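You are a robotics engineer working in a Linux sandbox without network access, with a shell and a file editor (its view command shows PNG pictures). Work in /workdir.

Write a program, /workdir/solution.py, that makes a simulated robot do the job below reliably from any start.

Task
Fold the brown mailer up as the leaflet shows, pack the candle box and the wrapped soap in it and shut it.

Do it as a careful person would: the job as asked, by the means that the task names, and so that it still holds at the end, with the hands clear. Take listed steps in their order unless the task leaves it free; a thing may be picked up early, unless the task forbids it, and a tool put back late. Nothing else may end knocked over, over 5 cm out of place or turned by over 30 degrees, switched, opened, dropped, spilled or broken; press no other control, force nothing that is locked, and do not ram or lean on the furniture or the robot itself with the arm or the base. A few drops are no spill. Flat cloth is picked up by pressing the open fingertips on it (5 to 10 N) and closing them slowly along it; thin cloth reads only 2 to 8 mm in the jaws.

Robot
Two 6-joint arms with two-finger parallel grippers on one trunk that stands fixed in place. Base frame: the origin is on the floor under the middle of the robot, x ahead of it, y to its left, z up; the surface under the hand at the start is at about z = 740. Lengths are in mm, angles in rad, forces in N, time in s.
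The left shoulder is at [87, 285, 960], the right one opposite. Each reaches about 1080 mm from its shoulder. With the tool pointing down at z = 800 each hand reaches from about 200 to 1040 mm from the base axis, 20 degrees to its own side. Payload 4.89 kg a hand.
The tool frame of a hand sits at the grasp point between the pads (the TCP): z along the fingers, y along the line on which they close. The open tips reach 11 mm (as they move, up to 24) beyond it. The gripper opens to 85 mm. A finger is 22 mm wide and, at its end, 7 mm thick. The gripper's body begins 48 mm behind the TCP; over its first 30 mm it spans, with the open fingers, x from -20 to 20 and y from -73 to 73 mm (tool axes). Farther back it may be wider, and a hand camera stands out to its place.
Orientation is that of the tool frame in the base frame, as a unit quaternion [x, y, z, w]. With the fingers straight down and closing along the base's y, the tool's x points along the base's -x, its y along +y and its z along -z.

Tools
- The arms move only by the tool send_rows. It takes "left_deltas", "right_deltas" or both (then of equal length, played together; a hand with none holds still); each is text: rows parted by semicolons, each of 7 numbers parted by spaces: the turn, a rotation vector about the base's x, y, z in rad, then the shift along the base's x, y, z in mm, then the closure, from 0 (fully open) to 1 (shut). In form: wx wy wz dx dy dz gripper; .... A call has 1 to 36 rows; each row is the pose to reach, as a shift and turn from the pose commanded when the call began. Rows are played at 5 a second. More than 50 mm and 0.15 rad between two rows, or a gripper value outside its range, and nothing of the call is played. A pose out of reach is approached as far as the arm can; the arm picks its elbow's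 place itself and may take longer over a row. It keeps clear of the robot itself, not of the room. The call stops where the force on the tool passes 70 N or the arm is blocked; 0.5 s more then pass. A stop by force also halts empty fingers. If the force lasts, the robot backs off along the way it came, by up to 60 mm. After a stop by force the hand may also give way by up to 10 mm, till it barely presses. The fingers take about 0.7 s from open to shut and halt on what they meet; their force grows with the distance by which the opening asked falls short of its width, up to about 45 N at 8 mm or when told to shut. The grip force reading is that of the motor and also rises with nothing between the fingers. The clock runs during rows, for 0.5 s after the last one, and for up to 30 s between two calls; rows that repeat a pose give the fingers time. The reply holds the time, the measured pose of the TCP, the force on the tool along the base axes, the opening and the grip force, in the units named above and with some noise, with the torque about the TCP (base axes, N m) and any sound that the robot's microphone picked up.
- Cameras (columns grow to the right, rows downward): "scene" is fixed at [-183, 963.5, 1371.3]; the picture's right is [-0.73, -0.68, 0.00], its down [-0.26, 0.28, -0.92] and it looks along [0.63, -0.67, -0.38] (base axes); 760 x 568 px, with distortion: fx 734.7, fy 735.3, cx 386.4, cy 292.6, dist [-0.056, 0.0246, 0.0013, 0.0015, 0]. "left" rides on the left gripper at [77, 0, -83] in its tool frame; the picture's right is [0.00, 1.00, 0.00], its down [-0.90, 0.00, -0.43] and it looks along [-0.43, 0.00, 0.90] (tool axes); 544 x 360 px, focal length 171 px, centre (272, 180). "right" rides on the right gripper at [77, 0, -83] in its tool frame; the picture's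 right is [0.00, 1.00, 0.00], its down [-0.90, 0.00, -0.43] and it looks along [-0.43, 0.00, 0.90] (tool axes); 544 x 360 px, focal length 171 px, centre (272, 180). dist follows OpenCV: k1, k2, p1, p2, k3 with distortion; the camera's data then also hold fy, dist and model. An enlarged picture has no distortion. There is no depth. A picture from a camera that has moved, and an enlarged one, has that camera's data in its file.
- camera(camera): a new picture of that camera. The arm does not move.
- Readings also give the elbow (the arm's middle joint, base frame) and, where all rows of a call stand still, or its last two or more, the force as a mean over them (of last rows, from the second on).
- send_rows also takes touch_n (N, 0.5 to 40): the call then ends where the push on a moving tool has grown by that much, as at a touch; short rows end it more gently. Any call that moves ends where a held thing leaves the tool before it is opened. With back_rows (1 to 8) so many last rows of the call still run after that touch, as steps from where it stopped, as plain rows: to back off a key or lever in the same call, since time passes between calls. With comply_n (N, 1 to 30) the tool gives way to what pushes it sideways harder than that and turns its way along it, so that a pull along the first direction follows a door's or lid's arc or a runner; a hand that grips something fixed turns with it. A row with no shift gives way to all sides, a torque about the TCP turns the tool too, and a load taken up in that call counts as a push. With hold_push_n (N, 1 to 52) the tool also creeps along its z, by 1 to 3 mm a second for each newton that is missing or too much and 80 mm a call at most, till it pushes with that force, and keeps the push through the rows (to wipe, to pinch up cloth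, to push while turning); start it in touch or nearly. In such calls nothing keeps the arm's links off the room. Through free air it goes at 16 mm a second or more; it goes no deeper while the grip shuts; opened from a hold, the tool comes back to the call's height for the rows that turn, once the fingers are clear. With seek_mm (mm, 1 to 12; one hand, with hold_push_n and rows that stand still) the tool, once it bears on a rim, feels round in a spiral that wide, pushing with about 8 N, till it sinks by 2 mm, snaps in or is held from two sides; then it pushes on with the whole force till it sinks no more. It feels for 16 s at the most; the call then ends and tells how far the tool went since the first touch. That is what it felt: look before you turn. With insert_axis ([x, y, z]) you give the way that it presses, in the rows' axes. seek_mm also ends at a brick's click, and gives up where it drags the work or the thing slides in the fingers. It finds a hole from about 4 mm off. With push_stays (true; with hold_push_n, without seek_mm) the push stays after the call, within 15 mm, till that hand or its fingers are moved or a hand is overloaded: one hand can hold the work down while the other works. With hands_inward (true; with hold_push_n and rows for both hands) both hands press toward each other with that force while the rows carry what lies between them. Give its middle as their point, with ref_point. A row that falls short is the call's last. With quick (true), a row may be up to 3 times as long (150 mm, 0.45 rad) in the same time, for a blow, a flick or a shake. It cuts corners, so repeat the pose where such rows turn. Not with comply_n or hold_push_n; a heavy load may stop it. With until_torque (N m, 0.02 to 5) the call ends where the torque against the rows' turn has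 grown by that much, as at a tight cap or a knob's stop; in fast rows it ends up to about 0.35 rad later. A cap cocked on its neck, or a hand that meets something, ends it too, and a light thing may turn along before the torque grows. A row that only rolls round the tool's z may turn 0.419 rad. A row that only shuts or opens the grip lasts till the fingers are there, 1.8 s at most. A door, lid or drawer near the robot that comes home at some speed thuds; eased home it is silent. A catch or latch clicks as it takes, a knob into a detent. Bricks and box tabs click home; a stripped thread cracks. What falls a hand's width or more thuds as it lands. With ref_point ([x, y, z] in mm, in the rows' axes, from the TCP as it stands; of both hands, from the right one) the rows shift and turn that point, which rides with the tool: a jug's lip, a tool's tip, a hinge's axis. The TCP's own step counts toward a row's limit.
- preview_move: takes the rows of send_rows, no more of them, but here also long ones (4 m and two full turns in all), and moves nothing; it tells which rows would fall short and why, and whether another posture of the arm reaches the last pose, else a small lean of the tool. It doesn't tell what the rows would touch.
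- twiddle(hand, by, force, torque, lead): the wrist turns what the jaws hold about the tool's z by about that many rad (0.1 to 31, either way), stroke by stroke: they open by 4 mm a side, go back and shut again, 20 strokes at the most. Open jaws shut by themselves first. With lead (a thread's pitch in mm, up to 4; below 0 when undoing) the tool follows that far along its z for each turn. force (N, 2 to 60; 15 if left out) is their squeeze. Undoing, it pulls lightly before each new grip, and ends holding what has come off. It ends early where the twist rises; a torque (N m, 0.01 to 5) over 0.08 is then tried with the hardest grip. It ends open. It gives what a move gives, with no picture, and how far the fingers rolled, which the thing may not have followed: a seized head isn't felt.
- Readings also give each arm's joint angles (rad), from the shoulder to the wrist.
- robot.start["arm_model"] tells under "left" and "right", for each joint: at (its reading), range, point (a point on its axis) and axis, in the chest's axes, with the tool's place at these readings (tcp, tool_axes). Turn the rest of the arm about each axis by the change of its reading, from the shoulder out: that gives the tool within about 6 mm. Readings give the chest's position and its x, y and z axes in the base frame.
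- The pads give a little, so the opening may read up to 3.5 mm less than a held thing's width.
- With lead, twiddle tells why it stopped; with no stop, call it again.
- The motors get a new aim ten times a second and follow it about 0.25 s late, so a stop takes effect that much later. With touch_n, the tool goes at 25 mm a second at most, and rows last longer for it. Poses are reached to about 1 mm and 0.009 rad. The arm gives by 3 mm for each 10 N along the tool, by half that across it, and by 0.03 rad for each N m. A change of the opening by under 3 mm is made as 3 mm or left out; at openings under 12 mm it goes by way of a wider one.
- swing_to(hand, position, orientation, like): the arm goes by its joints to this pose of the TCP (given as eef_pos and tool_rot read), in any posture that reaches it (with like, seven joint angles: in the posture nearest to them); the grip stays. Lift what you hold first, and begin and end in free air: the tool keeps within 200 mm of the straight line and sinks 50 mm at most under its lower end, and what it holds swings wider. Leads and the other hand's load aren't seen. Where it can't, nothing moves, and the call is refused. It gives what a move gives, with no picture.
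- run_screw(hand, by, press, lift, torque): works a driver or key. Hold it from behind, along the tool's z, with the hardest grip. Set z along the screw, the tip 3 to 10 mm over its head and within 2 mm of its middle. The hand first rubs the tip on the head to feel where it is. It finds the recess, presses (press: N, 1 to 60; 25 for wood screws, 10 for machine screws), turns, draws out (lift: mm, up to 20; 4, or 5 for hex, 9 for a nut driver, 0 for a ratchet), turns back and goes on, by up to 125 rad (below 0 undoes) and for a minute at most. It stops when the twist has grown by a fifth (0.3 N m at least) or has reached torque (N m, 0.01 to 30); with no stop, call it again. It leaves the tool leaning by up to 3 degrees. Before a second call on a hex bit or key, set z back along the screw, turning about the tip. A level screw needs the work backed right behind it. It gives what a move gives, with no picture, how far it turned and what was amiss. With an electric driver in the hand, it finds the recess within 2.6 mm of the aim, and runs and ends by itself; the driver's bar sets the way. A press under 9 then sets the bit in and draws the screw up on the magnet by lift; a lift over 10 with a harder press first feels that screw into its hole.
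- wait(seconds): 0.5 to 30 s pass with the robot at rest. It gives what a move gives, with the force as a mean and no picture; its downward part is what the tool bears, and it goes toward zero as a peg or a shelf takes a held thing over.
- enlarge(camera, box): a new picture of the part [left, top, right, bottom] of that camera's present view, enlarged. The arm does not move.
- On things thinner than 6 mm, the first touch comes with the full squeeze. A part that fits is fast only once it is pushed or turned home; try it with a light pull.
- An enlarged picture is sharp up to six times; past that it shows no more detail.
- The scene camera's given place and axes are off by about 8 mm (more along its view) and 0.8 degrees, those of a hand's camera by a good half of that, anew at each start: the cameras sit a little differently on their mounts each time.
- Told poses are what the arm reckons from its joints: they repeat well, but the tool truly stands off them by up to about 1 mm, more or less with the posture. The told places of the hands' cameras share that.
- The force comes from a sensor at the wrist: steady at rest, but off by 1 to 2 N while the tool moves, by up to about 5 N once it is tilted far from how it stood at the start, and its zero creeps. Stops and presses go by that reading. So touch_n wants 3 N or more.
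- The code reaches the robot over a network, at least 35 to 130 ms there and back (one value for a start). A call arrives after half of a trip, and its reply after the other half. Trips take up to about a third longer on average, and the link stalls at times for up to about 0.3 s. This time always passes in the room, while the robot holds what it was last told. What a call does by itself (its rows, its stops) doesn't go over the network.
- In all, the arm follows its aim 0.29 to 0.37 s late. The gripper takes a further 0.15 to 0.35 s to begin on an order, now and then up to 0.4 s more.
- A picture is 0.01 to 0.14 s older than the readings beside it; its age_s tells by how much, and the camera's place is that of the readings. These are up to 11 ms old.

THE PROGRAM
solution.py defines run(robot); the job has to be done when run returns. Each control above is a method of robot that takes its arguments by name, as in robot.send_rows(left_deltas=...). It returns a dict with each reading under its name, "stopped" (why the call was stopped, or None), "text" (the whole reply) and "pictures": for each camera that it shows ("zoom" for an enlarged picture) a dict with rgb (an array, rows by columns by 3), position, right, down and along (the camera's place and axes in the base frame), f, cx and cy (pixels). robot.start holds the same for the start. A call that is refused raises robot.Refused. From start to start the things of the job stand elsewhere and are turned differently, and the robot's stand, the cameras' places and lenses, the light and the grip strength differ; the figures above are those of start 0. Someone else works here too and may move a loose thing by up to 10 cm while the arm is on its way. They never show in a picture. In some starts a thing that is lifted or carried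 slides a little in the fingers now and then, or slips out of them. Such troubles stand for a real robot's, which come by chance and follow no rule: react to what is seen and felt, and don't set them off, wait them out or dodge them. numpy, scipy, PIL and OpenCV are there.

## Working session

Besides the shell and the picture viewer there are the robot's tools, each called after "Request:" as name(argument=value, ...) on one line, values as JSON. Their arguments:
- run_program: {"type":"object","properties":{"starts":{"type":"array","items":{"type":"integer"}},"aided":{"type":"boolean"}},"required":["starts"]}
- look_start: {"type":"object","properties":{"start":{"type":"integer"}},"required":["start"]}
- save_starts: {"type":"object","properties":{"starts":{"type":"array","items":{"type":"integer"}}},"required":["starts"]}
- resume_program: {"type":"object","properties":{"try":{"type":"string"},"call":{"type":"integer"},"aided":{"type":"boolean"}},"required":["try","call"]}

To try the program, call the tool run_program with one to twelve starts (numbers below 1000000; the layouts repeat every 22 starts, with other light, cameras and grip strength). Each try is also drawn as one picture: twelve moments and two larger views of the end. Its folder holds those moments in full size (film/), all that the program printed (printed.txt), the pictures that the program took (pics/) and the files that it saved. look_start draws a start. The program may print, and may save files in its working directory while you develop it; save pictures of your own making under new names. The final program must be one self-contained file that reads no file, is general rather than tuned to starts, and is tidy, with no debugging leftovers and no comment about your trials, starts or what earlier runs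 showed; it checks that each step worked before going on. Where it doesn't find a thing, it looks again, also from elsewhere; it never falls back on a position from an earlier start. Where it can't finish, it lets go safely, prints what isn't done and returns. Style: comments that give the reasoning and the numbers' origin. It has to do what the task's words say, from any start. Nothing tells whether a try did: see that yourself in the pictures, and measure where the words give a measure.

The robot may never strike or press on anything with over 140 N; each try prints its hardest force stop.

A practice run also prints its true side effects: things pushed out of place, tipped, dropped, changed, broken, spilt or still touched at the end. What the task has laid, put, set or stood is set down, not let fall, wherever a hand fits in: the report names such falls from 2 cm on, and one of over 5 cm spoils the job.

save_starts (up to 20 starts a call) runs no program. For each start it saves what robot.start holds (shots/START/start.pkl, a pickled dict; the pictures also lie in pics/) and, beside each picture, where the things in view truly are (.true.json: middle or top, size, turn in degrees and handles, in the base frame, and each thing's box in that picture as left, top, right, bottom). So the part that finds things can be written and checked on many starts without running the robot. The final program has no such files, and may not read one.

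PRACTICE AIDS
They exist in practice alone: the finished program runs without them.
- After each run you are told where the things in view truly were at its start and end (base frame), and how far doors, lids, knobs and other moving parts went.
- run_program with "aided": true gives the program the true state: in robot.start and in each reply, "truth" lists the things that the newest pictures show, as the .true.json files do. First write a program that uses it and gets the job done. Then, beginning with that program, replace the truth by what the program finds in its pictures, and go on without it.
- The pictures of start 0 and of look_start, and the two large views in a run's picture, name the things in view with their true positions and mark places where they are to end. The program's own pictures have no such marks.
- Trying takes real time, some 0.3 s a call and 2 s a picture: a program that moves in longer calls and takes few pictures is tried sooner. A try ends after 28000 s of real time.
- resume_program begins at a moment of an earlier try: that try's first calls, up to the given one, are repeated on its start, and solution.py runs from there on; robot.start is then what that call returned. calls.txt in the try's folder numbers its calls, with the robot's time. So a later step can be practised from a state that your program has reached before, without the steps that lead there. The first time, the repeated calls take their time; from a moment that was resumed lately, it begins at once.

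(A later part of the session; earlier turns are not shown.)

View /workdir/runs/083_start4406/film.png

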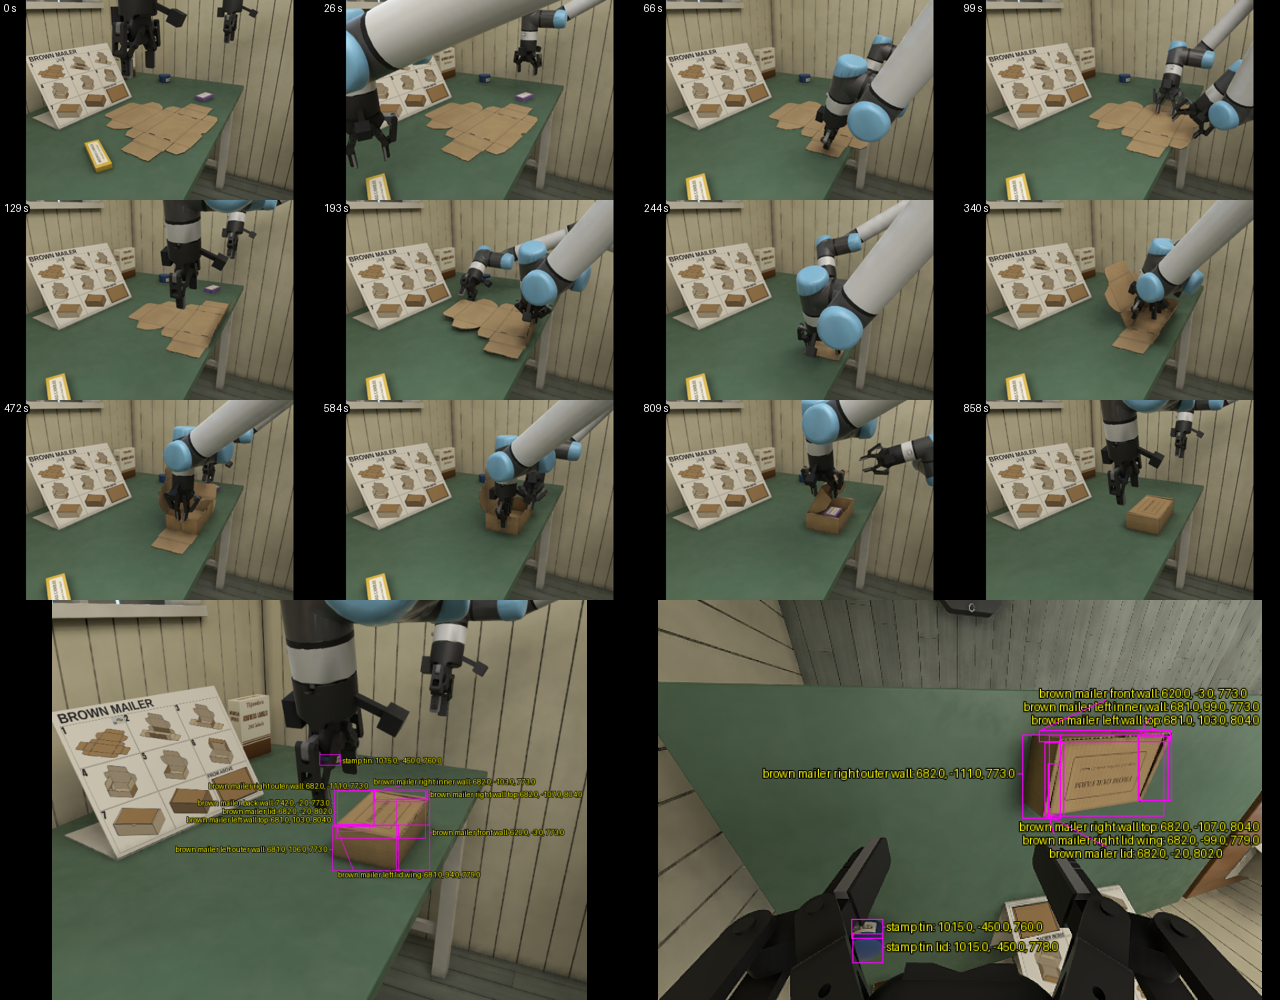

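```bash
cd /workdir && cat > tmp/packsheet.py <<'EOF'
import glob, sys
from PIL import Image, ImageDraw
runs = sorted(glob.glob(sys.argv[1]))
W, H = 326, 216
sheet = Image.new('RGB', (4 * W, H * ((len(runs) + 1) // 2)))
for i, d in enumerate(runs):
    p = sorted(glob.glob(d + '/pics/*.png'))
    for j, f in enumerate((p[-11], p[-2])):
        im = Image.open(f).convert('RGB').resize((W, H))
        ImageDraw.Draw(im).text((3, 3), d[-4:], fill='yellow')
        sheet.paste(im, ((i % 2 * 2 + j) * W, i // 2 * H))
sheet.save('tmp/a.png')
EOF
python3 tmp/packsheet.py 'runs/083_*'
```

```text
(no output)
```

View /workdir/tmp/a.png

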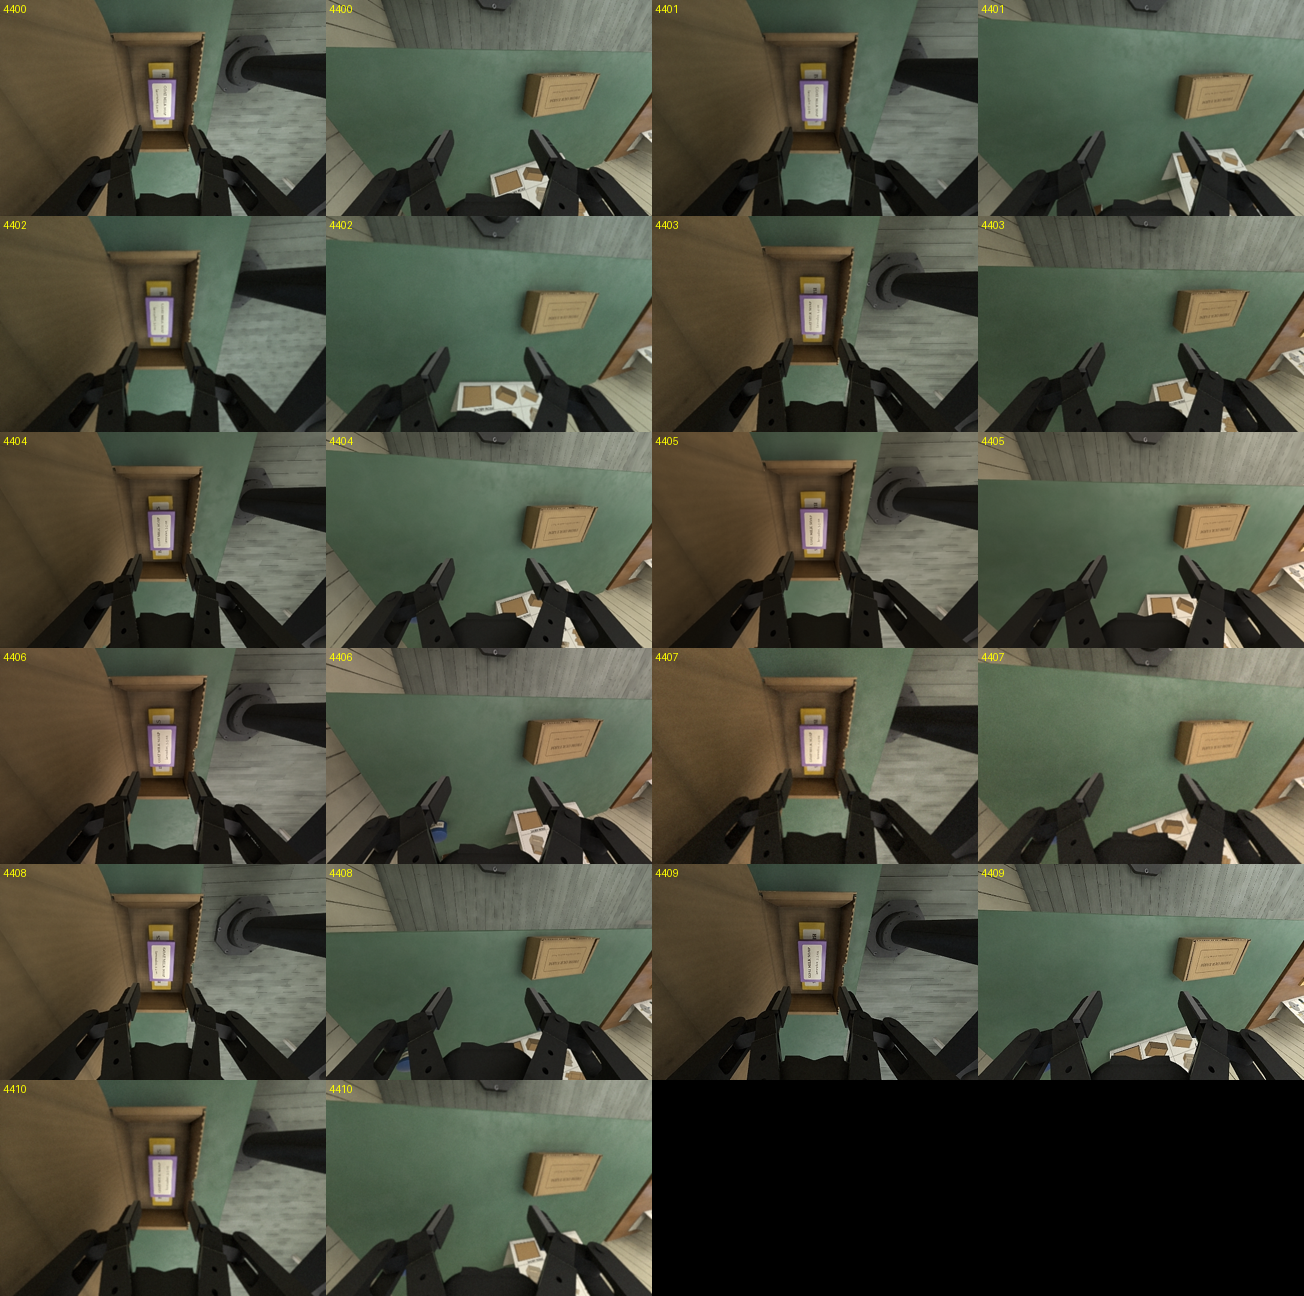

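Request:
run_program(starts=[4411,4412,4413,4414,4415,4416,4417,4418,4419,4420,4421])

```text
start 4411: the program ran to its end; ended at 749 s after 292 calls; force stops 0; side effects: none; picture: runs/084_start4411/film.png
truly, at the start (base frame, mm): brown mailer middle [695.0, -66.0, 741.0], turned -111.0 degrees; candle box middle [629.0, 284.0, 749.0], turned 164.0 degrees; brown mailer inside top [699.0, -67.0, 743.0], turned -111.0 degrees; wrapped soap middle [600.0, -354.0, 750.0], turned 57.0 degrees; brown mailer right inner wall middle [620.0, -261.0, 741.0], turned to 0.0 degrees (shut 90.0, open 0.0); brown mailer right wall top middle [632.0, -229.0, 741.0], turned to 0.0 degrees (shut 90.0, open 0.0); brown mailer right outer wall middle [645.0, -196.0, 741.0], turned to 0.0 degrees (shut 90.0, open 0.0); brown mailer right front ear middle [562.0, -156.0, 741.0], turned to -0.0 degrees (shut 90.0, open 0.0); brown mailer right back ear middle [733.0, -222.0, 741.0], turned to 0.0 degrees (shut 90.0, open 0.0); brown mailer left front ear middle [658.0, 91.0, 741.0], turned to -0.0 degrees (shut 90.0, open 0.0); brown mailer front wall middle [609.0, -32.0, 741.0], turned to 0.0 degrees (shut 90.0, open 0.0); brown mailer right lid wing middle [825.0, -245.0, 741.0], turned to 0.0 degrees (shut 90.0, open 0.0); brown mailer left wall top middle [759.0, 97.0, 741.0], turned to 0.0 degrees (shut 90.0, open 0.0); brown mailer left inner wall middle [771.0, 129.0, 741.0], turned to 0.0 degrees (shut 90.0, open 0.0); brown mailer left outer wall middle [746.0, 65.0, 741.0], turned to 0.0 degrees (shut 90.0, open 0.0); brown mailer back wall middle [782.0, -100.0, 741.0], turned to -0.0 degrees (shut 90.0, open 0.0)
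truly, at the end (base frame, mm): brown mailer right wall top middle [677.0, -106.0, 804.0], turned to 93.6 degrees (shut 90.0, open 0.0); brown mailer left wall top middle [676.0, 104.0, 804.0], turned to 93.8 degrees (shut 90.0, open 0.0); brown mailer right outer wall middle [677.0, -110.0, 773.0], turned to 89.6 degrees (shut 90.0, open 0.0); brown mailer left outer wall middle [676.0, 107.0, 773.0], turned to 89.6 degrees (shut 90.0, open 0.0); brown mailer right lid wing middle [676.0, -97.0, 779.0], turned to 93.1 degrees (shut 90.0, open 0.0); brown mailer right inner wall middle [677.0, -103.0, 773.0], turned to 85.8 degrees (shut 90.0, open 0.0); brown mailer left lid wing middle [676.0, 95.0, 779.0], turned to 92.9 degrees (shut 90.0, open 0.0); brown mailer left inner wall middle [676.0, 100.0, 773.0], turned to 85.5 degrees (shut 90.0, open 0.0); brown mailer lid middle [676.0, -1.0, 803.0], turned to 90.4 degrees (shut 90.0, open 0.0); brown mailer tuck flap middle [617.0, -1.0, 773.0], turned to 89.2 degrees (shut 90.0, open 0.0); brown mailer front wall middle [614.0, -1.0, 773.0], turned to 89.2 degrees (shut 90.0, open 0.0); brown mailer back wall middle [737.0, -1.0, 773.0], turned to 91.2 degrees (shut 90.0, open 0.0)
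truly, parts that move: brown mailer right inner wall turns from 90 (shut) to 0 (open) degrees: 0 at the start, 0 to 109.5 on the way, 85.8 at the end; brown mailer right wall top turns from 90 (shut) to 0 (open) degrees: 0 at the start, -0.2 to 95.2 on the way, 93.6 at the end; brown mailer right outer wall turns from 90 (shut) to 0 (open) degrees: 0 at the start, 0 to 90.4 on the way, 89.6 at the end; brown mailer right front ear turns from 90 (shut) to 0 (open) degrees: -0 at the start, -12.1 to 160.5 on the way, 89.5 at the end; brown mailer right back ear turns from 90 (shut) to 0 (open) degrees: 0 at the start, -14.7 to 160.6 on the way, 89.6 at the end; brown mailer left front ear turns from 90 (shut) to 0 (open) degrees: -0 at the start, -12.1 to 160.6 on the way, 89.5 at the end; brown mailer front wall turns from 90 (shut) to 0 (open) degrees: 0 at the start, 0 to 143.6 on the way, 89.2 at the end; brown mailer right lid wing turns from 90 (shut) to 0 (open) degrees: 0 at the start, -1.5 to 171.1 on the way, 93.1 at the end
The mailer is folded, packed and shut.

start 4412: the program ran to its end; ended at 771 s after 292 calls; force stops 0; side effects: none; picture: runs/084_start4412/film.png
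truly, at the start (base frame, mm): brown mailer middle [718.0, -58.0, 741.0], turned -89.0 degrees; candle box middle [653.0, 309.0, 749.0], turned 6.0 degrees; brown mailer inside top [722.0, -58.0, 743.0], turned -89.0 degrees; wrapped soap middle [651.0, -369.0, 750.0], turned -175.0 degrees; brown mailer right front ear middle [628.0, -192.0, 741.0], turned to -0.0 degrees (shut 90.0, open 0.0); brown mailer right wall top middle [721.0, -233.0, 741.0], turned to 0.0 degrees (shut 90.0, open 0.0); brown mailer right inner wall middle [721.0, -267.0, 741.0], turned to 0.0 degrees (shut 90.0, open 0.0); brown mailer left front ear middle [625.0, 73.0, 741.0], turned to -0.0 degrees (shut 90.0, open 0.0); brown mailer right outer wall middle [720.0, -198.0, 741.0], turned to 0.0 degrees (shut 90.0, open 0.0); brown mailer front wall middle [625.0, -59.0, 741.0], turned to 0.0 degrees (shut 90.0, open 0.0); brown mailer left inner wall middle [715.0, 151.0, 741.0], turned to 0.0 degrees (shut 90.0, open 0.0); brown mailer left wall top middle [716.0, 117.0, 741.0], turned to 0.0 degrees (shut 90.0, open 0.0); brown mailer left outer wall middle [716.0, 82.0, 741.0], turned to 0.0 degrees (shut 90.0, open 0.0); brown mailer right back ear middle [812.0, -189.0, 741.0], turned to 0.0 degrees (shut 90.0, open 0.0); brown mailer left back ear middle [808.0, 75.0, 741.0], turned to 0.0 degrees (shut 90.0, open 0.0); brown mailer back wall middle [811.0, -57.0, 741.0], turned to -0.0 degrees (shut 90.0, open 0.0)
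truly, at the end (base frame, mm): brown mailer right wall top middle [686.0, -105.0, 804.0], turned to 93.7 degrees (shut 90.0, open 0.0); brown mailer left wall top middle [679.0, 105.0, 804.0], turned to 93.7 degrees (shut 90.0, open 0.0); brown mailer right outer wall middle [686.0, -108.0, 773.0], turned to 89.6 degrees (shut 90.0, open 0.0); brown mailer left outer wall middle [679.0, 109.0, 773.0], turned to 89.6 degrees (shut 90.0, open 0.0); brown mailer left lid wing middle [679.0, 97.0, 779.0], turned to 90.3 degrees (shut 90.0, open 0.0); brown mailer right lid wing middle [685.0, -96.0, 779.0], turned to 92.6 degrees (shut 90.0, open 0.0); brown mailer right inner wall middle [685.0, -101.0, 773.0], turned to 85.7 degrees (shut 90.0, open 0.0); brown mailer left inner wall middle [679.0, 102.0, 773.0], turned to 85.7 degrees (shut 90.0, open 0.0); brown mailer lid middle [682.0, 0.0, 802.0], turned to 90.7 degrees (shut 90.0, open 0.0); brown mailer front wall middle [620.0, -2.0, 773.0], turned to 89.2 degrees (shut 90.0, open 0.0); brown mailer tuck flap middle [623.0, -2.0, 772.0], turned to 88.9 degrees (shut 90.0, open 0.0)
truly, parts that move: brown mailer right front ear turns from 90 (shut) to 0 (open) degrees: -0 at the start, -12.3 to 160.5 on the way, 89.5 at the end; brown mailer right wall top turns from 90 (shut) to 0 (open) degrees: 0 at the start, -0.1 to 97.5 on the way, 93.7 at the end; brown mailer right inner wall turns from 90 (shut) to 0 (open) degrees: 0 at the start, 0 to 109.4 on the way, 85.7 at the end; brown mailer left front ear turns from 90 (shut) to 0 (open) degrees: -0 at the start, -12.3 to 160.6 on the way, 89.5 at the end; brown mailer right outer wall turns from 90 (shut) to 0 (open) degrees: 0 at the start, 0 to 90.4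 on the way, 89.6 at the end; brown mailer front wall turns from 90 (shut) to 0 (open) degrees: 0 at the start, 0 to 143.6 on the way, 89.2 at the end; brown mailer left inner wall turns from 90 (shut) to 0 (open) degrees: 0 at the start, 0 to 108.5 on the way, 85.7 at the end; brown mailer left wall top turns from 90 (shut) to 0 (open) degrees: 0 at the start, -0.2 to 98.3 on the way, 93.7 at the end
The mailer is folded, packed and shut.

start 4413: the program ran to its end; ended at 782 s after 299 calls; force stops 0; side effects: none; picture: runs/084_start4413/film.png
truly, at the start (base frame, mm): brown mailer middle [646.0, -84.0, 741.0], turned -110.0 degrees; candle box middle [817.0, 97.0, 749.0], turned 101.0 degrees; brown mailer inside top [649.0, -85.0, 743.0], turned -110.0 degrees; wrapped soap middle [666.0, -493.0, 750.0], turned 69.0 degrees; brown mailer left front ear middle [604.0, 72.0, 741.0], turned to -0.0 degrees (shut 90.0, open 0.0); brown mailer right inner wall middle [575.0, -281.0, 741.0], turned to 0.0 degrees (shut 90.0, open 0.0); brown mailer right wall top middle [587.0, -248.0, 741.0], turned to 0.0 degrees (shut 90.0, open 0.0); brown mailer left wall top middle [705.0, 81.0, 741.0], turned to 0.0 degrees (shut 90.0, open 0.0); brown mailer left outer wall middle [693.0, 48.0, 741.0], turned to 0.0 degrees (shut 90.0, open 0.0); brown mailer left inner wall middle [716.0, 113.0, 741.0], turned to 0.0 degrees (shut 90.0, open 0.0); brown mailer right outer wall middle [598.0, -215.0, 741.0], turned to 0.0 degrees (shut 90.0, open 0.0); brown mailer right front ear middle [515.0, -177.0, 741.0], turned to -0.0 degrees (shut 90.0, open 0.0); brown mailer front wall middle [558.0, -52.0, 741.0], turned to 0.0 degrees (shut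 90.0, open 0.0); brown mailer right back ear middle [687.0, -239.0, 741.0], turned to 0.0 degrees (shut 90.0, open 0.0); brown mailer left back ear middle [777.0, 10.0, 741.0], turned to 0.0 degrees (shut 90.0, open 0.0); brown mailer right lid wing middle [780.0, -260.0, 741.0], turned to 0.0 degrees (shut 90.0, open 0.0)
truly, at the end (base frame, mm): brown mailer middle [674.0, -3.0, 741.0], turned -91.0 degrees; brown mailer right wall top middle [672.0, -108.0, 804.0], turned to 93.5 degrees (shut 90.0, open 0.0); brown mailer left wall top middle [675.0, 102.0, 804.0], turned to 93.7 degrees (shut 90.0, open 0.0); brown mailer right outer wall middle [672.0, -111.0, 773.0], turned to 89.6 degrees (shut 90.0, open 0.0); brown mailer left outer wall middle [675.0, 106.0, 773.0], turned to 89.6 degrees (shut 90.0, open 0.0); brown mailer right lid wing middle [672.0, -98.0, 780.0], turned to 93.2 degrees (shut 90.0, open 0.0); brown mailer right inner wall middle [672.0, -104.0, 773.0], turned to 85.8 degrees (shut 90.0, open 0.0); brown mailer left lid wing middle [674.0, 94.0, 780.0], turned to 89.7 degrees (shut 90.0, open 0.0); brown mailer left inner wall middle [675.0, 99.0, 773.0], turned to 85.7 degrees (shut 90.0, open 0.0); brown mailer lid middle [674.0, -3.0, 803.0], turned to 90.1 degrees (shut 90.0, open 0.0); brown mailer tuck flap middle [615.0, -2.0, 774.0], turned to 89.5 degrees (shut 90.0, open 0.0); brown mailer front wall middle [612.0, -2.0, 773.0], turned to 89.1 degrees (shut 90.0, open 0.0); brown mailer back wall middle [734.0, -3.0, 773.0], turned to 91.2 degrees (shut 90.0, open 0.0)
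truly, parts that move: brown mailer left front ear turns from 90 (shut) to 0 (open) degrees: -0 at the start, -12.2 to 161.1 on the way, 89.5 at the end; brown mailer right inner wall turns from 90 (shut) to 0 (open) degrees: 0 at the start, 0 to 109.1 on the way, 85.8 at the end; brown mailer right wall top turns from 90 (shut) to 0 (open) degrees: 0 at the start, -0.2 to 97.9 on the way, 93.5 at the end; brown mailer left wall top turns from 90 (shut) to 0 (open) degrees: 0 at the start, -0.3 to 99.2 on the way, 93.7 at the end; brown mailer left outer wall turns from 90 (shut) to 0 (open) degrees: 0 at the start, 0 to 90.4 on the way, 89.6 at the end; brown mailer left inner wall turns from 90 (shut) to 0 (open) degrees: 0 at the start, 0 to 108 on the way, 85.7 at the end; brown mailer right outer wall turns from 90 (shut) to 0 (open) degrees: 0 at the start, 0 to 90.4 on the way, 89.6 at the end; brown mailer right front ear turns from 90 (shut) to 0 (open) degrees: -0 at the start, -12.2 to 161.4 on the way, 89.5 at the end
Trying to slide the blank to the edge: the candle box has slipped out of the fingers.
The mailer is folded, packed and shut.

start 4414: the program ran to its end; ended at 773 s after 293 calls; force stops 0; side effects: none; picture: runs/084_start4414/film.png
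truly, at the start (base frame, mm): brown mailer middle [703.0, -55.0, 741.0], turned -60.0 degrees; candle box middle [786.0, 345.0, 749.0], turned 49.0 degrees; brown mailer inside top [706.0, -53.0, 743.0], turned -60.0 degrees; wrapped soap middle [730.0, -339.0, 750.0], turned -148.0 degrees; brown mailer right front ear middle [688.0, -215.0, 741.0], turned to -0.0 degrees (shut 90.0, open 0.0); brown mailer right outer wall middle [772.0, -176.0, 741.0], turned to 0.0 degrees (shut 90.0, open 0.0); brown mailer right wall top middle [789.0, -207.0, 741.0], turned to 0.0 degrees (shut 90.0, open 0.0); brown mailer front wall middle [622.0, -100.0, 741.0], turned to 0.0 degrees (shut 90.0, open 0.0); brown mailer right inner wall middle [806.0, -236.0, 741.0], turned to 0.0 degrees (shut 90.0, open 0.0); brown mailer left inner wall middle [599.0, 127.0, 741.0], turned to 0.0 degrees (shut 90.0, open 0.0); brown mailer left wall top middle [616.0, 97.0, 741.0], turned to 0.0 degrees (shut 90.0, open 0.0); brown mailer right back ear middle [848.0, -124.0, 741.0], turned to 0.0 degrees (shut 90.0, open 0.0); brown mailer left outer wall middle [633.0, 67.0, 741.0], turned to 0.0 degrees (shut 90.0, open 0.0); brown mailer left front ear middle [557.0, 15.0, 741.0], turned to -0.0 degrees (shut 90.0, open 0.0); brown mailer back wall middle [784.0, -9.0, 741.0], turned to -0.0 degrees (shut 90.0, open 0.0); brown mailer left back ear middle [717.0, 106.0, 741.0], turned to 0.0 degrees (shut 90.0, open 0.0)
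truly, at the end (base frame, mm): brown mailer right wall top middle [683.0, -106.0, 804.0], turned to 93.6 degrees (shut 90.0, open 0.0); brown mailer left wall top middle [683.0, 104.0, 804.0], turned to 93.7 degrees (shut 90.0, open 0.0); brown mailer right outer wall middle [683.0, -110.0, 773.0], turned to 89.6 degrees (shut 90.0, open 0.0); brown mailer left outer wall middle [683.0, 107.0, 773.0], turned to 89.6 degrees (shut 90.0, open 0.0); brown mailer right lid wing middle [683.0, -98.0, 779.0], turned to 90.0 degrees (shut 90.0, open 0.0); brown mailer right inner wall middle [683.0, -102.0, 773.0], turned to 85.8 degrees (shut 90.0, open 0.0); brown mailer left lid wing middle [683.0, 95.0, 779.0], turned to 93.0 degrees (shut 90.0, open 0.0); brown mailer left inner wall middle [683.0, 100.0, 773.0], turned to 85.7 degrees (shut 90.0, open 0.0); brown mailer lid middle [683.0, -1.0, 803.0], turned to 90.4 degrees (shut 90.0, open 0.0); brown mailer tuck flap middle [624.0, -1.0, 773.0], turned to 89.2 degrees (shut 90.0, open 0.0); brown mailer front wall middle [621.0, -1.0, 773.0], turned to 89.2 degrees (shut 90.0, open 0.0); brown mailer back wall middle [744.0, -1.0, 773.0], turned to 91.2 degrees (shut 90.0, open 0.0)
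truly, parts that move: brown mailer right front ear turns from 90 (shut) to 0 (open) degrees: -0 at the start, -12.6 to 160.8 on the way, 89.5 at the end; brown mailer right outer wall turns from 90 (shut) to 0 (open) degrees: 0 at the start, 0 to 90.4 on the way, 89.6 at the end; brown mailer right wall top turns from 90 (shut) to 0 (open) degrees: 0 at the start, -0.1 to 97.5 on the way, 93.6 at the end; brown mailer front wall turns from 90 (shut) to 0 (open) degrees: 0 at the start, 0 to 143.8 on the way, 89.2 at the end; brown mailer right inner wall turns from 90 (shut) to 0 (open) degrees: 0 at the start, 0 to 109.5 on the way, 85.8 at the end; brown mailer left inner wall turns from 90 (shut) to 0 (open) degrees: 0 at the start, 0 to 108.5 on the way, 85.7 at the end; brown mailer left wall top turns from 90 (shut) to 0 (open) degrees: 0 at the start, -0.3 to 98.3 on the way, 93.7 at the end; brown mailer right back ear turns from 90 (shut) to 0 (open) degrees: 0 at the start, -14.5 to 161.6 on the way, 89.6 at the end
The mailer is folded, packed and shut.

start 4415: the program ran to its end; ended at 776 s after 290 calls; force stops 0; side effects: none; picture: runs/084_start4415/film.png
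truly, at the start (base frame, mm): brown mailer middle [745.0, -248.0, 741.0], turned -27.0 degrees; candle box middle [757.0, 214.0, 749.0], turned -121.0 degrees; brown mailer inside top [747.0, -244.0, 743.0], turned -27.0 degrees; wrapped soap middle [653.0, -505.0, 750.0], turned -61.0 degrees; brown mailer left lid wing middle [720.0, -28.0, 741.0], turned to 0.0 degrees (shut 90.0, open 0.0); brown mailer left back ear middle [668.0, -106.0, 741.0], turned to 0.0 degrees (shut 90.0, open 0.0); brown mailer left inner wall middle [558.0, -154.0, 741.0], turned to 0.0 degrees (shut 90.0, open 0.0); brown mailer left wall top middle [589.0, -169.0, 741.0], turned to 0.0 degrees (shut 90.0, open 0.0); brown mailer tuck flap middle [867.0, -4.0, 741.0], turned to -0.0 degrees (shut 90.0, open 0.0); brown mailer left outer wall middle [620.0, -185.0, 741.0], turned to 0.0 degrees (shut 90.0, open 0.0); brown mailer lid middle [827.0, -83.0, 741.0], turned to -0.0 degrees (shut 90.0, open 0.0); brown mailer front wall middle [703.0, -331.0, 741.0], turned to 0.0 degrees (shut 90.0, open 0.0); brown mailer back wall middle [787.0, -164.0, 741.0], turned to -0.0 degrees (shut 90.0, open 0.0); brown mailer left front ear middle [585.0, -270.0, 741.0], turned to -0.0 degrees (shut 90.0, open 0.0)
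truly, at the end (base frame, mm): brown mailer right wall top middle [675.0, -108.0, 804.0], turned to 93.6 degrees (shut 90.0, open 0.0); brown mailer left wall top middle [677.0, 102.0, 804.0], turned to 93.7 degrees (shut 90.0, open 0.0); brown mailer right outer wall middle [675.0, -111.0, 773.0], turned to 89.6 degrees (shut 90.0, open 0.0); brown mailer left outer wall middle [677.0, 106.0, 773.0], turned to 89.6 degrees (shut 90.0, open 0.0); brown mailer right lid wing middle [675.0, -99.0, 779.0], turned to 92.3 degrees (shut 90.0, open 0.0); brown mailer right inner wall middle [675.0, -104.0, 773.0], turned to 85.7 degrees (shut 90.0, open 0.0); brown mailer left lid wing middle [677.0, 93.0, 779.0], turned to 93.4 degrees (shut 90.0, open 0.0); brown mailer left inner wall middle [677.0, 99.0, 773.0], turned to 85.7 degrees (shut 90.0, open 0.0); brown mailer lid middle [676.0, -3.0, 803.0], turned to 90.4 degrees (shut 90.0, open 0.0); brown mailer tuck flap middle [617.0, -2.0, 773.0], turned to 89.3 degrees (shut 90.0, open 0.0); brown mailer front wall middle [614.0, -2.0, 773.0], turned to 89.2 degrees (shut 90.0, open 0.0); brown mailer back wall middle [737.0, -3.0, 773.0], turned to 91.2 degrees (shut 90.0, open 0.0)
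truly, parts that move: brown mailer left lid wing turns from 90 (shut) to 0 (open) degrees: 0 at the start, -0.6 to 172 on the way, 93.4 at the end; brown mailer left back ear turns from 90 (shut) to 0 (open) degrees: 0 at the start, -15.4 to 160.9 on the way, 89.6 at the end; brown mailer left inner wall turns from 90 (shut) to 0 (open) degrees: 0 at the start, 0 to 107.6 on the way, 85.7 at the end; brown mailer left wall top turns from 90 (shut) to 0 (open) degrees: 0 at the start, -0.3 to 98.5 on the way, 93.7 at the end; brown mailer tuck flap turns from 90 (shut) to 0 (open) degrees: -0 at the start, -0 to 120.9 on the way, 89.3 at the end; brown mailer left outer wall turns from 90 (shut) to 0 (open) degrees: 0 at the start, 0 to 90.4 on the way, 89.6 at the end; brown mailer lid turns from 90 (shut) to 0 (open) degrees: -0 at the start, -7.4 to 90.4 on the way, 90.4 at the end; brown mailer front wall turns from 90 (shut) to 0 (open) degrees: 0 at the start, 0 to 143.5 on the way, 89.2 at the end
The mailer is folded, packed and shut.

start 4416: the program ran to its end; ended at 782 s after 306 calls; force stops 0; side effects: none; picture: runs/084_start4416/film.png
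truly, at the start (base frame, mm): brown mailer middle [842.0, 71.0, 741.0], turned 40.0 degrees; candle box middle [790.0, 405.0, 749.0], turned 13.0 degrees; brown mailer inside top [840.0, 74.0, 743.0], turned 40.0 degrees; wrapped soap middle [839.0, -248.0, 750.0], turned 5.0 degrees; brown mailer left inner wall middle [681.0, -63.0, 741.0], turned to 0.0 degrees (shut 90.0, open 0.0); brown mailer left wall top middle [707.0, -41.0, 741.0], turned to 0.0 degrees (shut 90.0, open 0.0); brown mailer left outer wall middle [734.0, -19.0, 741.0], turned to 0.0 degrees (shut 90.0, open 0.0); brown mailer left front ear middle [799.0, -84.0, 741.0], turned to -0.0 degrees (shut 90.0, open 0.0); brown mailer left back ear middle [682.0, 57.0, 741.0], turned to 0.0 degrees (shut 90.0, open 0.0); brown mailer left lid wing middle [631.0, 137.0, 741.0], turned to 0.0 degrees (shut 90.0, open 0.0)
truly, at the end (base frame, mm): brown mailer right wall top middle [688.0, -111.0, 804.0], turned to 93.6 degrees (shut 90.0, open 0.0); brown mailer left wall top middle [681.0, 99.0, 804.0], turned to 94.2 degrees (shut 90.0, open 0.0); brown mailer right outer wall middle [688.0, -114.0, 773.0], turned to 89.6 degrees (shut 90.0, open 0.0); brown mailer left outer wall middle [681.0, 103.0, 773.0], turned to 89.6 degrees (shut 90.0, open 0.0); brown mailer right lid wing middle [688.0, -103.0, 779.0], turned to 89.6 degrees (shut 90.0, open 0.0); brown mailer right inner wall middle [688.0, -107.0, 773.0], turned to 85.7 degrees (shut 90.0, open 0.0); brown mailer left lid wing middle [681.0, 91.0, 779.0], turned to 90.7 degrees (shut 90.0, open 0.0); brown mailer left inner wall middle [681.0, 96.0, 773.0], turned to 85.1 degrees (shut 90.0, open 0.0); brown mailer lid middle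 [685.0, -6.0, 803.0], turned to 90.3 degrees (shut 90.0, open 0.0); brown mailer tuck flap middle [626.0, -8.0, 773.0], turned to 89.3 degrees (shut 90.0, open 0.0); brown mailer front wall middle [623.0, -8.0, 773.0], turned to 89.2 degrees (shut 90.0, open 0.0); brown mailer back wall middle [745.0, -4.0, 773.0], turned to 91.2 degrees (shut 90.0, open 0.0)
truly, parts that move: brown mailer left inner wall turns from 90 (shut) to 0 (open) degrees: 0 at the start, 0 to 109.1 on the way, 85.1 at the end; brown mailer left wall top turns from 90 (shut) to 0 (open) degrees: 0 at the start, -0.3 to 98.2 on the way, 94.2 at the end; brown mailer left outer wall turns from 90 (shut) to 0 (open) degrees: 0 at the start, 0 to 90.4 on the way, 89.6 at the end; brown mailer left front ear turns from 90 (shut) to 0 (open) degrees: -0 at the start, -11.7 to 163.7 on the way, 89.5 at the end; brown mailer left back ear turns from 90 (shut) to 0 (open) degrees: 0 at the start, -14.9 to 157.9 on the way, 89.6 at the end; brown mailer left lid wing turns from 90 (shut) to 0 (open) degrees: 0 at the start, -4.8 to 171.7 on the way, 90.7 at the end; brown mailer lid turns from 90 (shut) to 0 (open) degrees: -0 at the start, -7.5 to 90.3 on the way, 90.3 at the end; brown mailer tuck flap turns from 90 (shut) to 0 (open) degrees: -0 at the start, -0.1 to 122.3 on the way, 89.3 at the end
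The mailer is folded, packed and shut.

start 4417: the program ran to its end; ended at 784 s after 299 calls; force stops 0; side effects: none; picture: runs/084_start4417/film.png
truly, at the start (base frame, mm): brown mailer middle [724.0, -54.0, 741.0], turned -119.0 degrees; candle box middle [767.0, 314.0, 749.0], turned 67.0 degrees; brown mailer inside top [728.0, -56.0, 743.0], turned -119.0 degrees; wrapped soap middle [691.0, -358.0, 750.0], turned -14.0 degrees; brown mailer right inner wall middle [622.0, -237.0, 741.0], turned to 0.0 degrees (shut 90.0, open 0.0); brown mailer right wall top middle [639.0, -207.0, 741.0], turned to 0.0 degrees (shut 90.0, open 0.0); brown mailer right outer wall middle [656.0, -177.0, 741.0], turned to 0.0 degrees (shut 90.0, open 0.0); brown mailer right back ear middle [740.0, -215.0, 741.0], turned to 0.0 degrees (shut 90.0, open 0.0); brown mailer right front ear middle [580.0, -125.0, 741.0], turned to -0.0 degrees (shut 90.0, open 0.0); brown mailer left front ear middle [709.0, 106.0, 741.0], turned to -0.0 degrees (shut 90.0, open 0.0); brown mailer right lid wing middle [827.0, -250.0, 741.0], turned to 0.0 degrees (shut 90.0, open 0.0); brown mailer front wall middle [643.0, -9.0, 741.0], turned to 0.0 degrees (shut 90.0, open 0.0); brown mailer back wall middle [806.0, -100.0, 741.0], turned to -0.0 degrees (shut 90.0, open 0.0); brown mailer left wall top middle [810.0, 98.0, 741.0], turned to 0.0 degrees (shut 90.0, open 0.0); brown mailer left inner wall middle [826.0, 128.0, 741.0], turned to 0.0 degrees (shut 90.0, open 0.0); brown mailer left outer wall middle [793.0, 68.0, 741.0], turned to 0.0 degrees (shut 90.0, open 0.0)
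truly, at the end (base frame, mm): brown mailer middle [678.0, -1.0, 741.0], turned -90.0 degrees; brown mailer right wall top middle [678.0, -106.0, 804.0], turned to 93.9 degrees (shut 90.0, open 0.0); brown mailer left wall top middle [679.0, 105.0, 804.0], turned to 93.7 degrees (shut 90.0, open 0.0); brown mailer right outer wall middle [678.0, -109.0, 773.0], turned to 89.6 degrees (shut 90.0, open 0.0); brown mailer left outer wall middle [679.0, 108.0, 773.0], turned to 89.6 degrees (shut 90.0, open 0.0); brown mailer right lid wing middle [678.0, -97.0, 780.0], turned to 90.2 degrees (shut 90.0, open 0.0); brown mailer right inner wall middle [678.0, -102.0, 773.0], turned to 85.5 degrees (shut 90.0, open 0.0); brown mailer left lid wing middle [678.0, 96.0, 780.0], turned to 90.2 degrees (shut 90.0, open 0.0); brown mailer left inner wall middle [679.0, 101.0, 773.0], turned to 85.7 degrees (shut 90.0, open 0.0); brown mailer lid middle [678.0, -1.0, 803.0], turned to 90.2 degrees (shut 90.0, open 0.0); brown mailer tuck flap middle [619.0, 0.0, 773.0], turned to 89.5 degrees (shut 90.0, open 0.0); brown mailer front wall middle [616.0, 0.0, 773.0], turned to 89.1 degrees (shut 90.0, open 0.0)
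truly, parts that move: brown mailer right inner wall turns from 90 (shut) to 0 (open) degrees: 0 at the start, 0 to 108.8 on the way, 85.5 at the end; brown mailer right wall top turns from 90 (shut) to 0 (open) degrees: 0 at the start, -0.1 to 98.7 on the way, 93.9 at the end; brown mailer right outer wall turns from 90 (shut) to 0 (open) degrees: 0 at the start, 0 to 90.4 on the way, 89.6 at the end; brown mailer right back ear turns from 90 (shut) to 0 (open) degrees: 0 at the start, -15.2 to 160.6 on the way, 89.6 at the end; brown mailer right front ear turns from 90 (shut) to 0 (open) degrees: -0 at the start, -8.7 to 161.4 on the way, 89.5 at the end; brown mailer left front ear turns from 90 (shut) to 0 (open) degrees: -0 at the start, -8.7 to 160.7 on the way, 89.5 at the end; brown mailer right lid wing turns from 90 (shut) to 0 (open) degrees: 0 at the start, -1.4 to 170.7 on the way, 90.2 at the end; brown mailer front wall turns from 90 (shut) to 0 (open) degrees: 0 at the start, 0 to 141.5 on the way, 89.1 at the end
The mailer is folded, packed and shut.

start 4418: the program ran to its end; ended at 850 s after 336 calls; force stops 0; side effects: none; picture: runs/084_start4418/film.png
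truly, at the start (base frame, mm): brown mailer middle [754.0, -55.0, 741.0], turned 27.0 degrees; candle box middle [704.0, 380.0, 749.0], turned 57.0 degrees; brown mailer inside top [752.0, -51.0, 743.0], turned 27.0 degrees; wrapped soap middle [782.0, -321.0, 750.0], turned 27.0 degrees; brown mailer tuck flap middle [631.0, 188.0, 741.0], turned to -0.0 degrees (shut 90.0, open 0.0); brown mailer left inner wall middle [568.0, -149.0, 741.0], turned to 0.0 degrees (shut 90.0, open 0.0); brown mailer left lid wing middle [563.0, 56.0, 741.0], turned to 0.0 degrees (shut 90.0, open 0.0); brown mailer left wall top middle [598.0, -134.0, 741.0], turned to 0.0 degrees (shut 90.0, open 0.0); brown mailer lid middle [670.0, 110.0, 741.0], turned to -0.0 degrees (shut 90.0, open 0.0); brown mailer left outer wall middle [629.0, -118.0, 741.0], turned to 0.0 degrees (shut 90.0, open 0.0); brown mailer left front ear middle [678.0, -196.0, 741.0], turned to -0.0 degrees (shut 90.0, open 0.0); brown mailer left back ear middle [595.0, -33.0, 741.0], turned to 0.0 degrees (shut 90.0, open 0.0); brown mailer back wall middle [712.0, 28.0, 741.0], turned to -0.0 degrees (shut 90.0, open 0.0); brown mailer right lid wing middle [777.0, 165.0, 741.0], turned to 0.0 degrees (shut 90.0, open 0.0); brown mailer front wall middle [796.0, -137.0, 741.0], turned to 0.0 degrees (shut 90.0, open 0.0); brown mailer right back ear middle [831.0, 87.0, 741.0], turned to 0.0 degrees (shut 90.0, open 0.0)
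truly, at the end (base frame, mm): brown mailer right wall top middle [675.0, -106.0, 804.0], turned to 93.5 degrees (shut 90.0, open 0.0); brown mailer left wall top middle [682.0, 104.0, 804.0], turned to 93.7 degrees (shut 90.0, open 0.0); brown mailer right outer wall middle [675.0, -110.0, 773.0], turned to 89.6 degrees (shut 90.0, open 0.0); brown mailer left outer wall middle [682.0, 107.0, 773.0], turned to 89.6 degrees (shut 90.0, open 0.0); brown mailer right lid wing middle [675.0, -98.0, 780.0], turned to 89.9 degrees (shut 90.0, open 0.0); brown mailer right inner wall middle [675.0, -103.0, 773.0], turned to 85.8 degrees (shut 90.0, open 0.0); brown mailer left lid wing middle [682.0, 95.0, 780.0], turned to 90.8 degrees (shut 90.0, open 0.0); brown mailer left inner wall middle [682.0, 100.0, 773.0], turned to 85.6 degrees (shut 90.0, open 0.0); brown mailer lid middle [679.0, -1.0, 803.0], turned to 90.1 degrees (shut 90.0, open 0.0); brown mailer tuck flap middle [620.0, 1.0, 774.0], turned to 89.5 degrees (shut 90.0, open 0.0); brown mailer front wall middle [617.0, 1.0, 773.0], turned to 89.2 degrees (shut 90.0, open 0.0); brown mailer back wall middle [739.0, -3.0, 773.0], turned to 91.2 degrees (shut 90.0, open 0.0)
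truly, parts that move: brown mailer tuck flap turns from 90 (shut) to 0 (open) degrees: -0 at the start, -0 to 123.3 on the way, 89.5 at the end; brown mailer left inner wall turns from 90 (shut) to 0 (open) degrees: 0 at the start, 0 to 108.9 on the way, 85.6 at the end; brown mailer left lid wing turns from 90 (shut) to 0 (open) degrees: 0 at the start, -0.8 to 172 on the way, 90.8 at the end; brown mailer left wall top turns from 90 (shut) to 0 (open) degrees: 0 at the start, -0.3 to 98.2 on the way, 93.7 at the end; brown mailer lid turns from 90 (shut) to 0 (open) degrees: -0 at the start, -7 to 90.1 on the way, 90.1 at the end; brown mailer left outer wall turns from 90 (shut) to 0 (open) degrees: 0 at the start, 0 to 90.4 on the way, 89.6 at the end; brown mailer left front ear turns from 90 (shut) to 0 (open) degrees: -0 at the start, -12 to 160.2 on the way, 89.5 at the end; brown mailer left back ear turns from 90 (shut) to 0 (open) degrees: 0 at the start, -13.9 to 160.8 on the way, 89.6 at the end
Trying to roll and latch the right wall: the double wall is not between the fingers.
Trying to roll and latch the right wall: the fold has not taken.
The mailer is folded, packed and shut.

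start 4419: the program ran to its end; ended at 717 s after 272 calls; force stops 0; side effects: none; picture: runs/084_start4419/film.png
truly, at the start (base frame, mm): brown mailer middle [737.0, -8.0, 741.0], turned -115.0 degrees; candle box middle [812.0, 371.0, 749.0], turned 121.0 degrees; brown mailer inside top [741.0, -10.0, 743.0], turned -115.0 degrees; wrapped soap middle [885.0, -399.0, 750.0], turned 42.0 degrees; brown mailer left front ear middle [710.0, 150.0, 741.0], turned to -0.0 degrees (shut 90.0, open 0.0); brown mailer right inner wall middle [649.0, -198.0, 741.0], turned to 0.0 degrees (shut 90.0, open 0.0); brown mailer right wall top middle [663.0, -167.0, 741.0], turned to 0.0 degrees (shut 90.0, open 0.0); brown mailer left inner wall middle [826.0, 181.0, 741.0], turned to 0.0 degrees (shut 90.0, open 0.0); brown mailer left wall top middle [811.0, 150.0, 741.0], turned to 0.0 degrees (shut 90.0, open 0.0); brown mailer left outer wall middle [796.0, 118.0, 741.0], turned to 0.0 degrees (shut 90.0, open 0.0); brown mailer right outer wall middle [678.0, -135.0, 741.0], turned to 0.0 degrees (shut 90.0, open 0.0); brown mailer front wall middle [653.0, 31.0, 741.0], turned to 0.0 degrees (shut 90.0, open 0.0); brown mailer right back ear middle [764.0, -167.0, 741.0], turned to 0.0 degrees (shut 90.0, open 0.0); brown mailer right front ear middle [598.0, -90.0, 741.0], turned to -0.0 degrees (shut 90.0, open 0.0); brown mailer right lid wing middle [854.0, -196.0, 741.0], turned to 0.0 degrees (shut 90.0, open 0.0); brown mailer left back ear middle [876.0, 73.0, 741.0], turned to 0.0 degrees (shut 90.0, open 0.0)
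truly, at the end (base frame, mm): brown mailer right wall top middle [692.0, -103.0, 804.0], turned to 93.6 degrees (shut 90.0, open 0.0); brown mailer left wall top middle [692.0, 107.0, 804.0], turned to 93.7 degrees (shut 90.0, open 0.0); brown mailer right outer wall middle [692.0, -106.0, 773.0], turned to 89.6 degrees (shut 90.0, open 0.0); brown mailer left outer wall middle [692.0, 111.0, 773.0], turned to 89.6 degrees (shut 90.0, open 0.0); brown mailer right inner wall middle [692.0, -99.0, 773.0], turned to 85.8 degrees (shut 90.0, open 0.0); brown mailer right lid wing middle [692.0, -93.0, 779.0], turned to 93.8 degrees (shut 90.0, open 0.0); brown mailer left lid wing middle [692.0, 99.0, 779.0], turned to 91.0 degrees (shut 90.0, open 0.0); brown mailer left inner wall middle [692.0, 103.0, 773.0], turned to 85.7 degrees (shut 90.0, open 0.0); brown mailer lid middle [692.0, 2.0, 802.0], turned to 90.7 degrees (shut 90.0, open 0.0); brown mailer front wall middle [630.0, 2.0, 773.0], turned to 89.2 degrees (shut 90.0, open 0.0)
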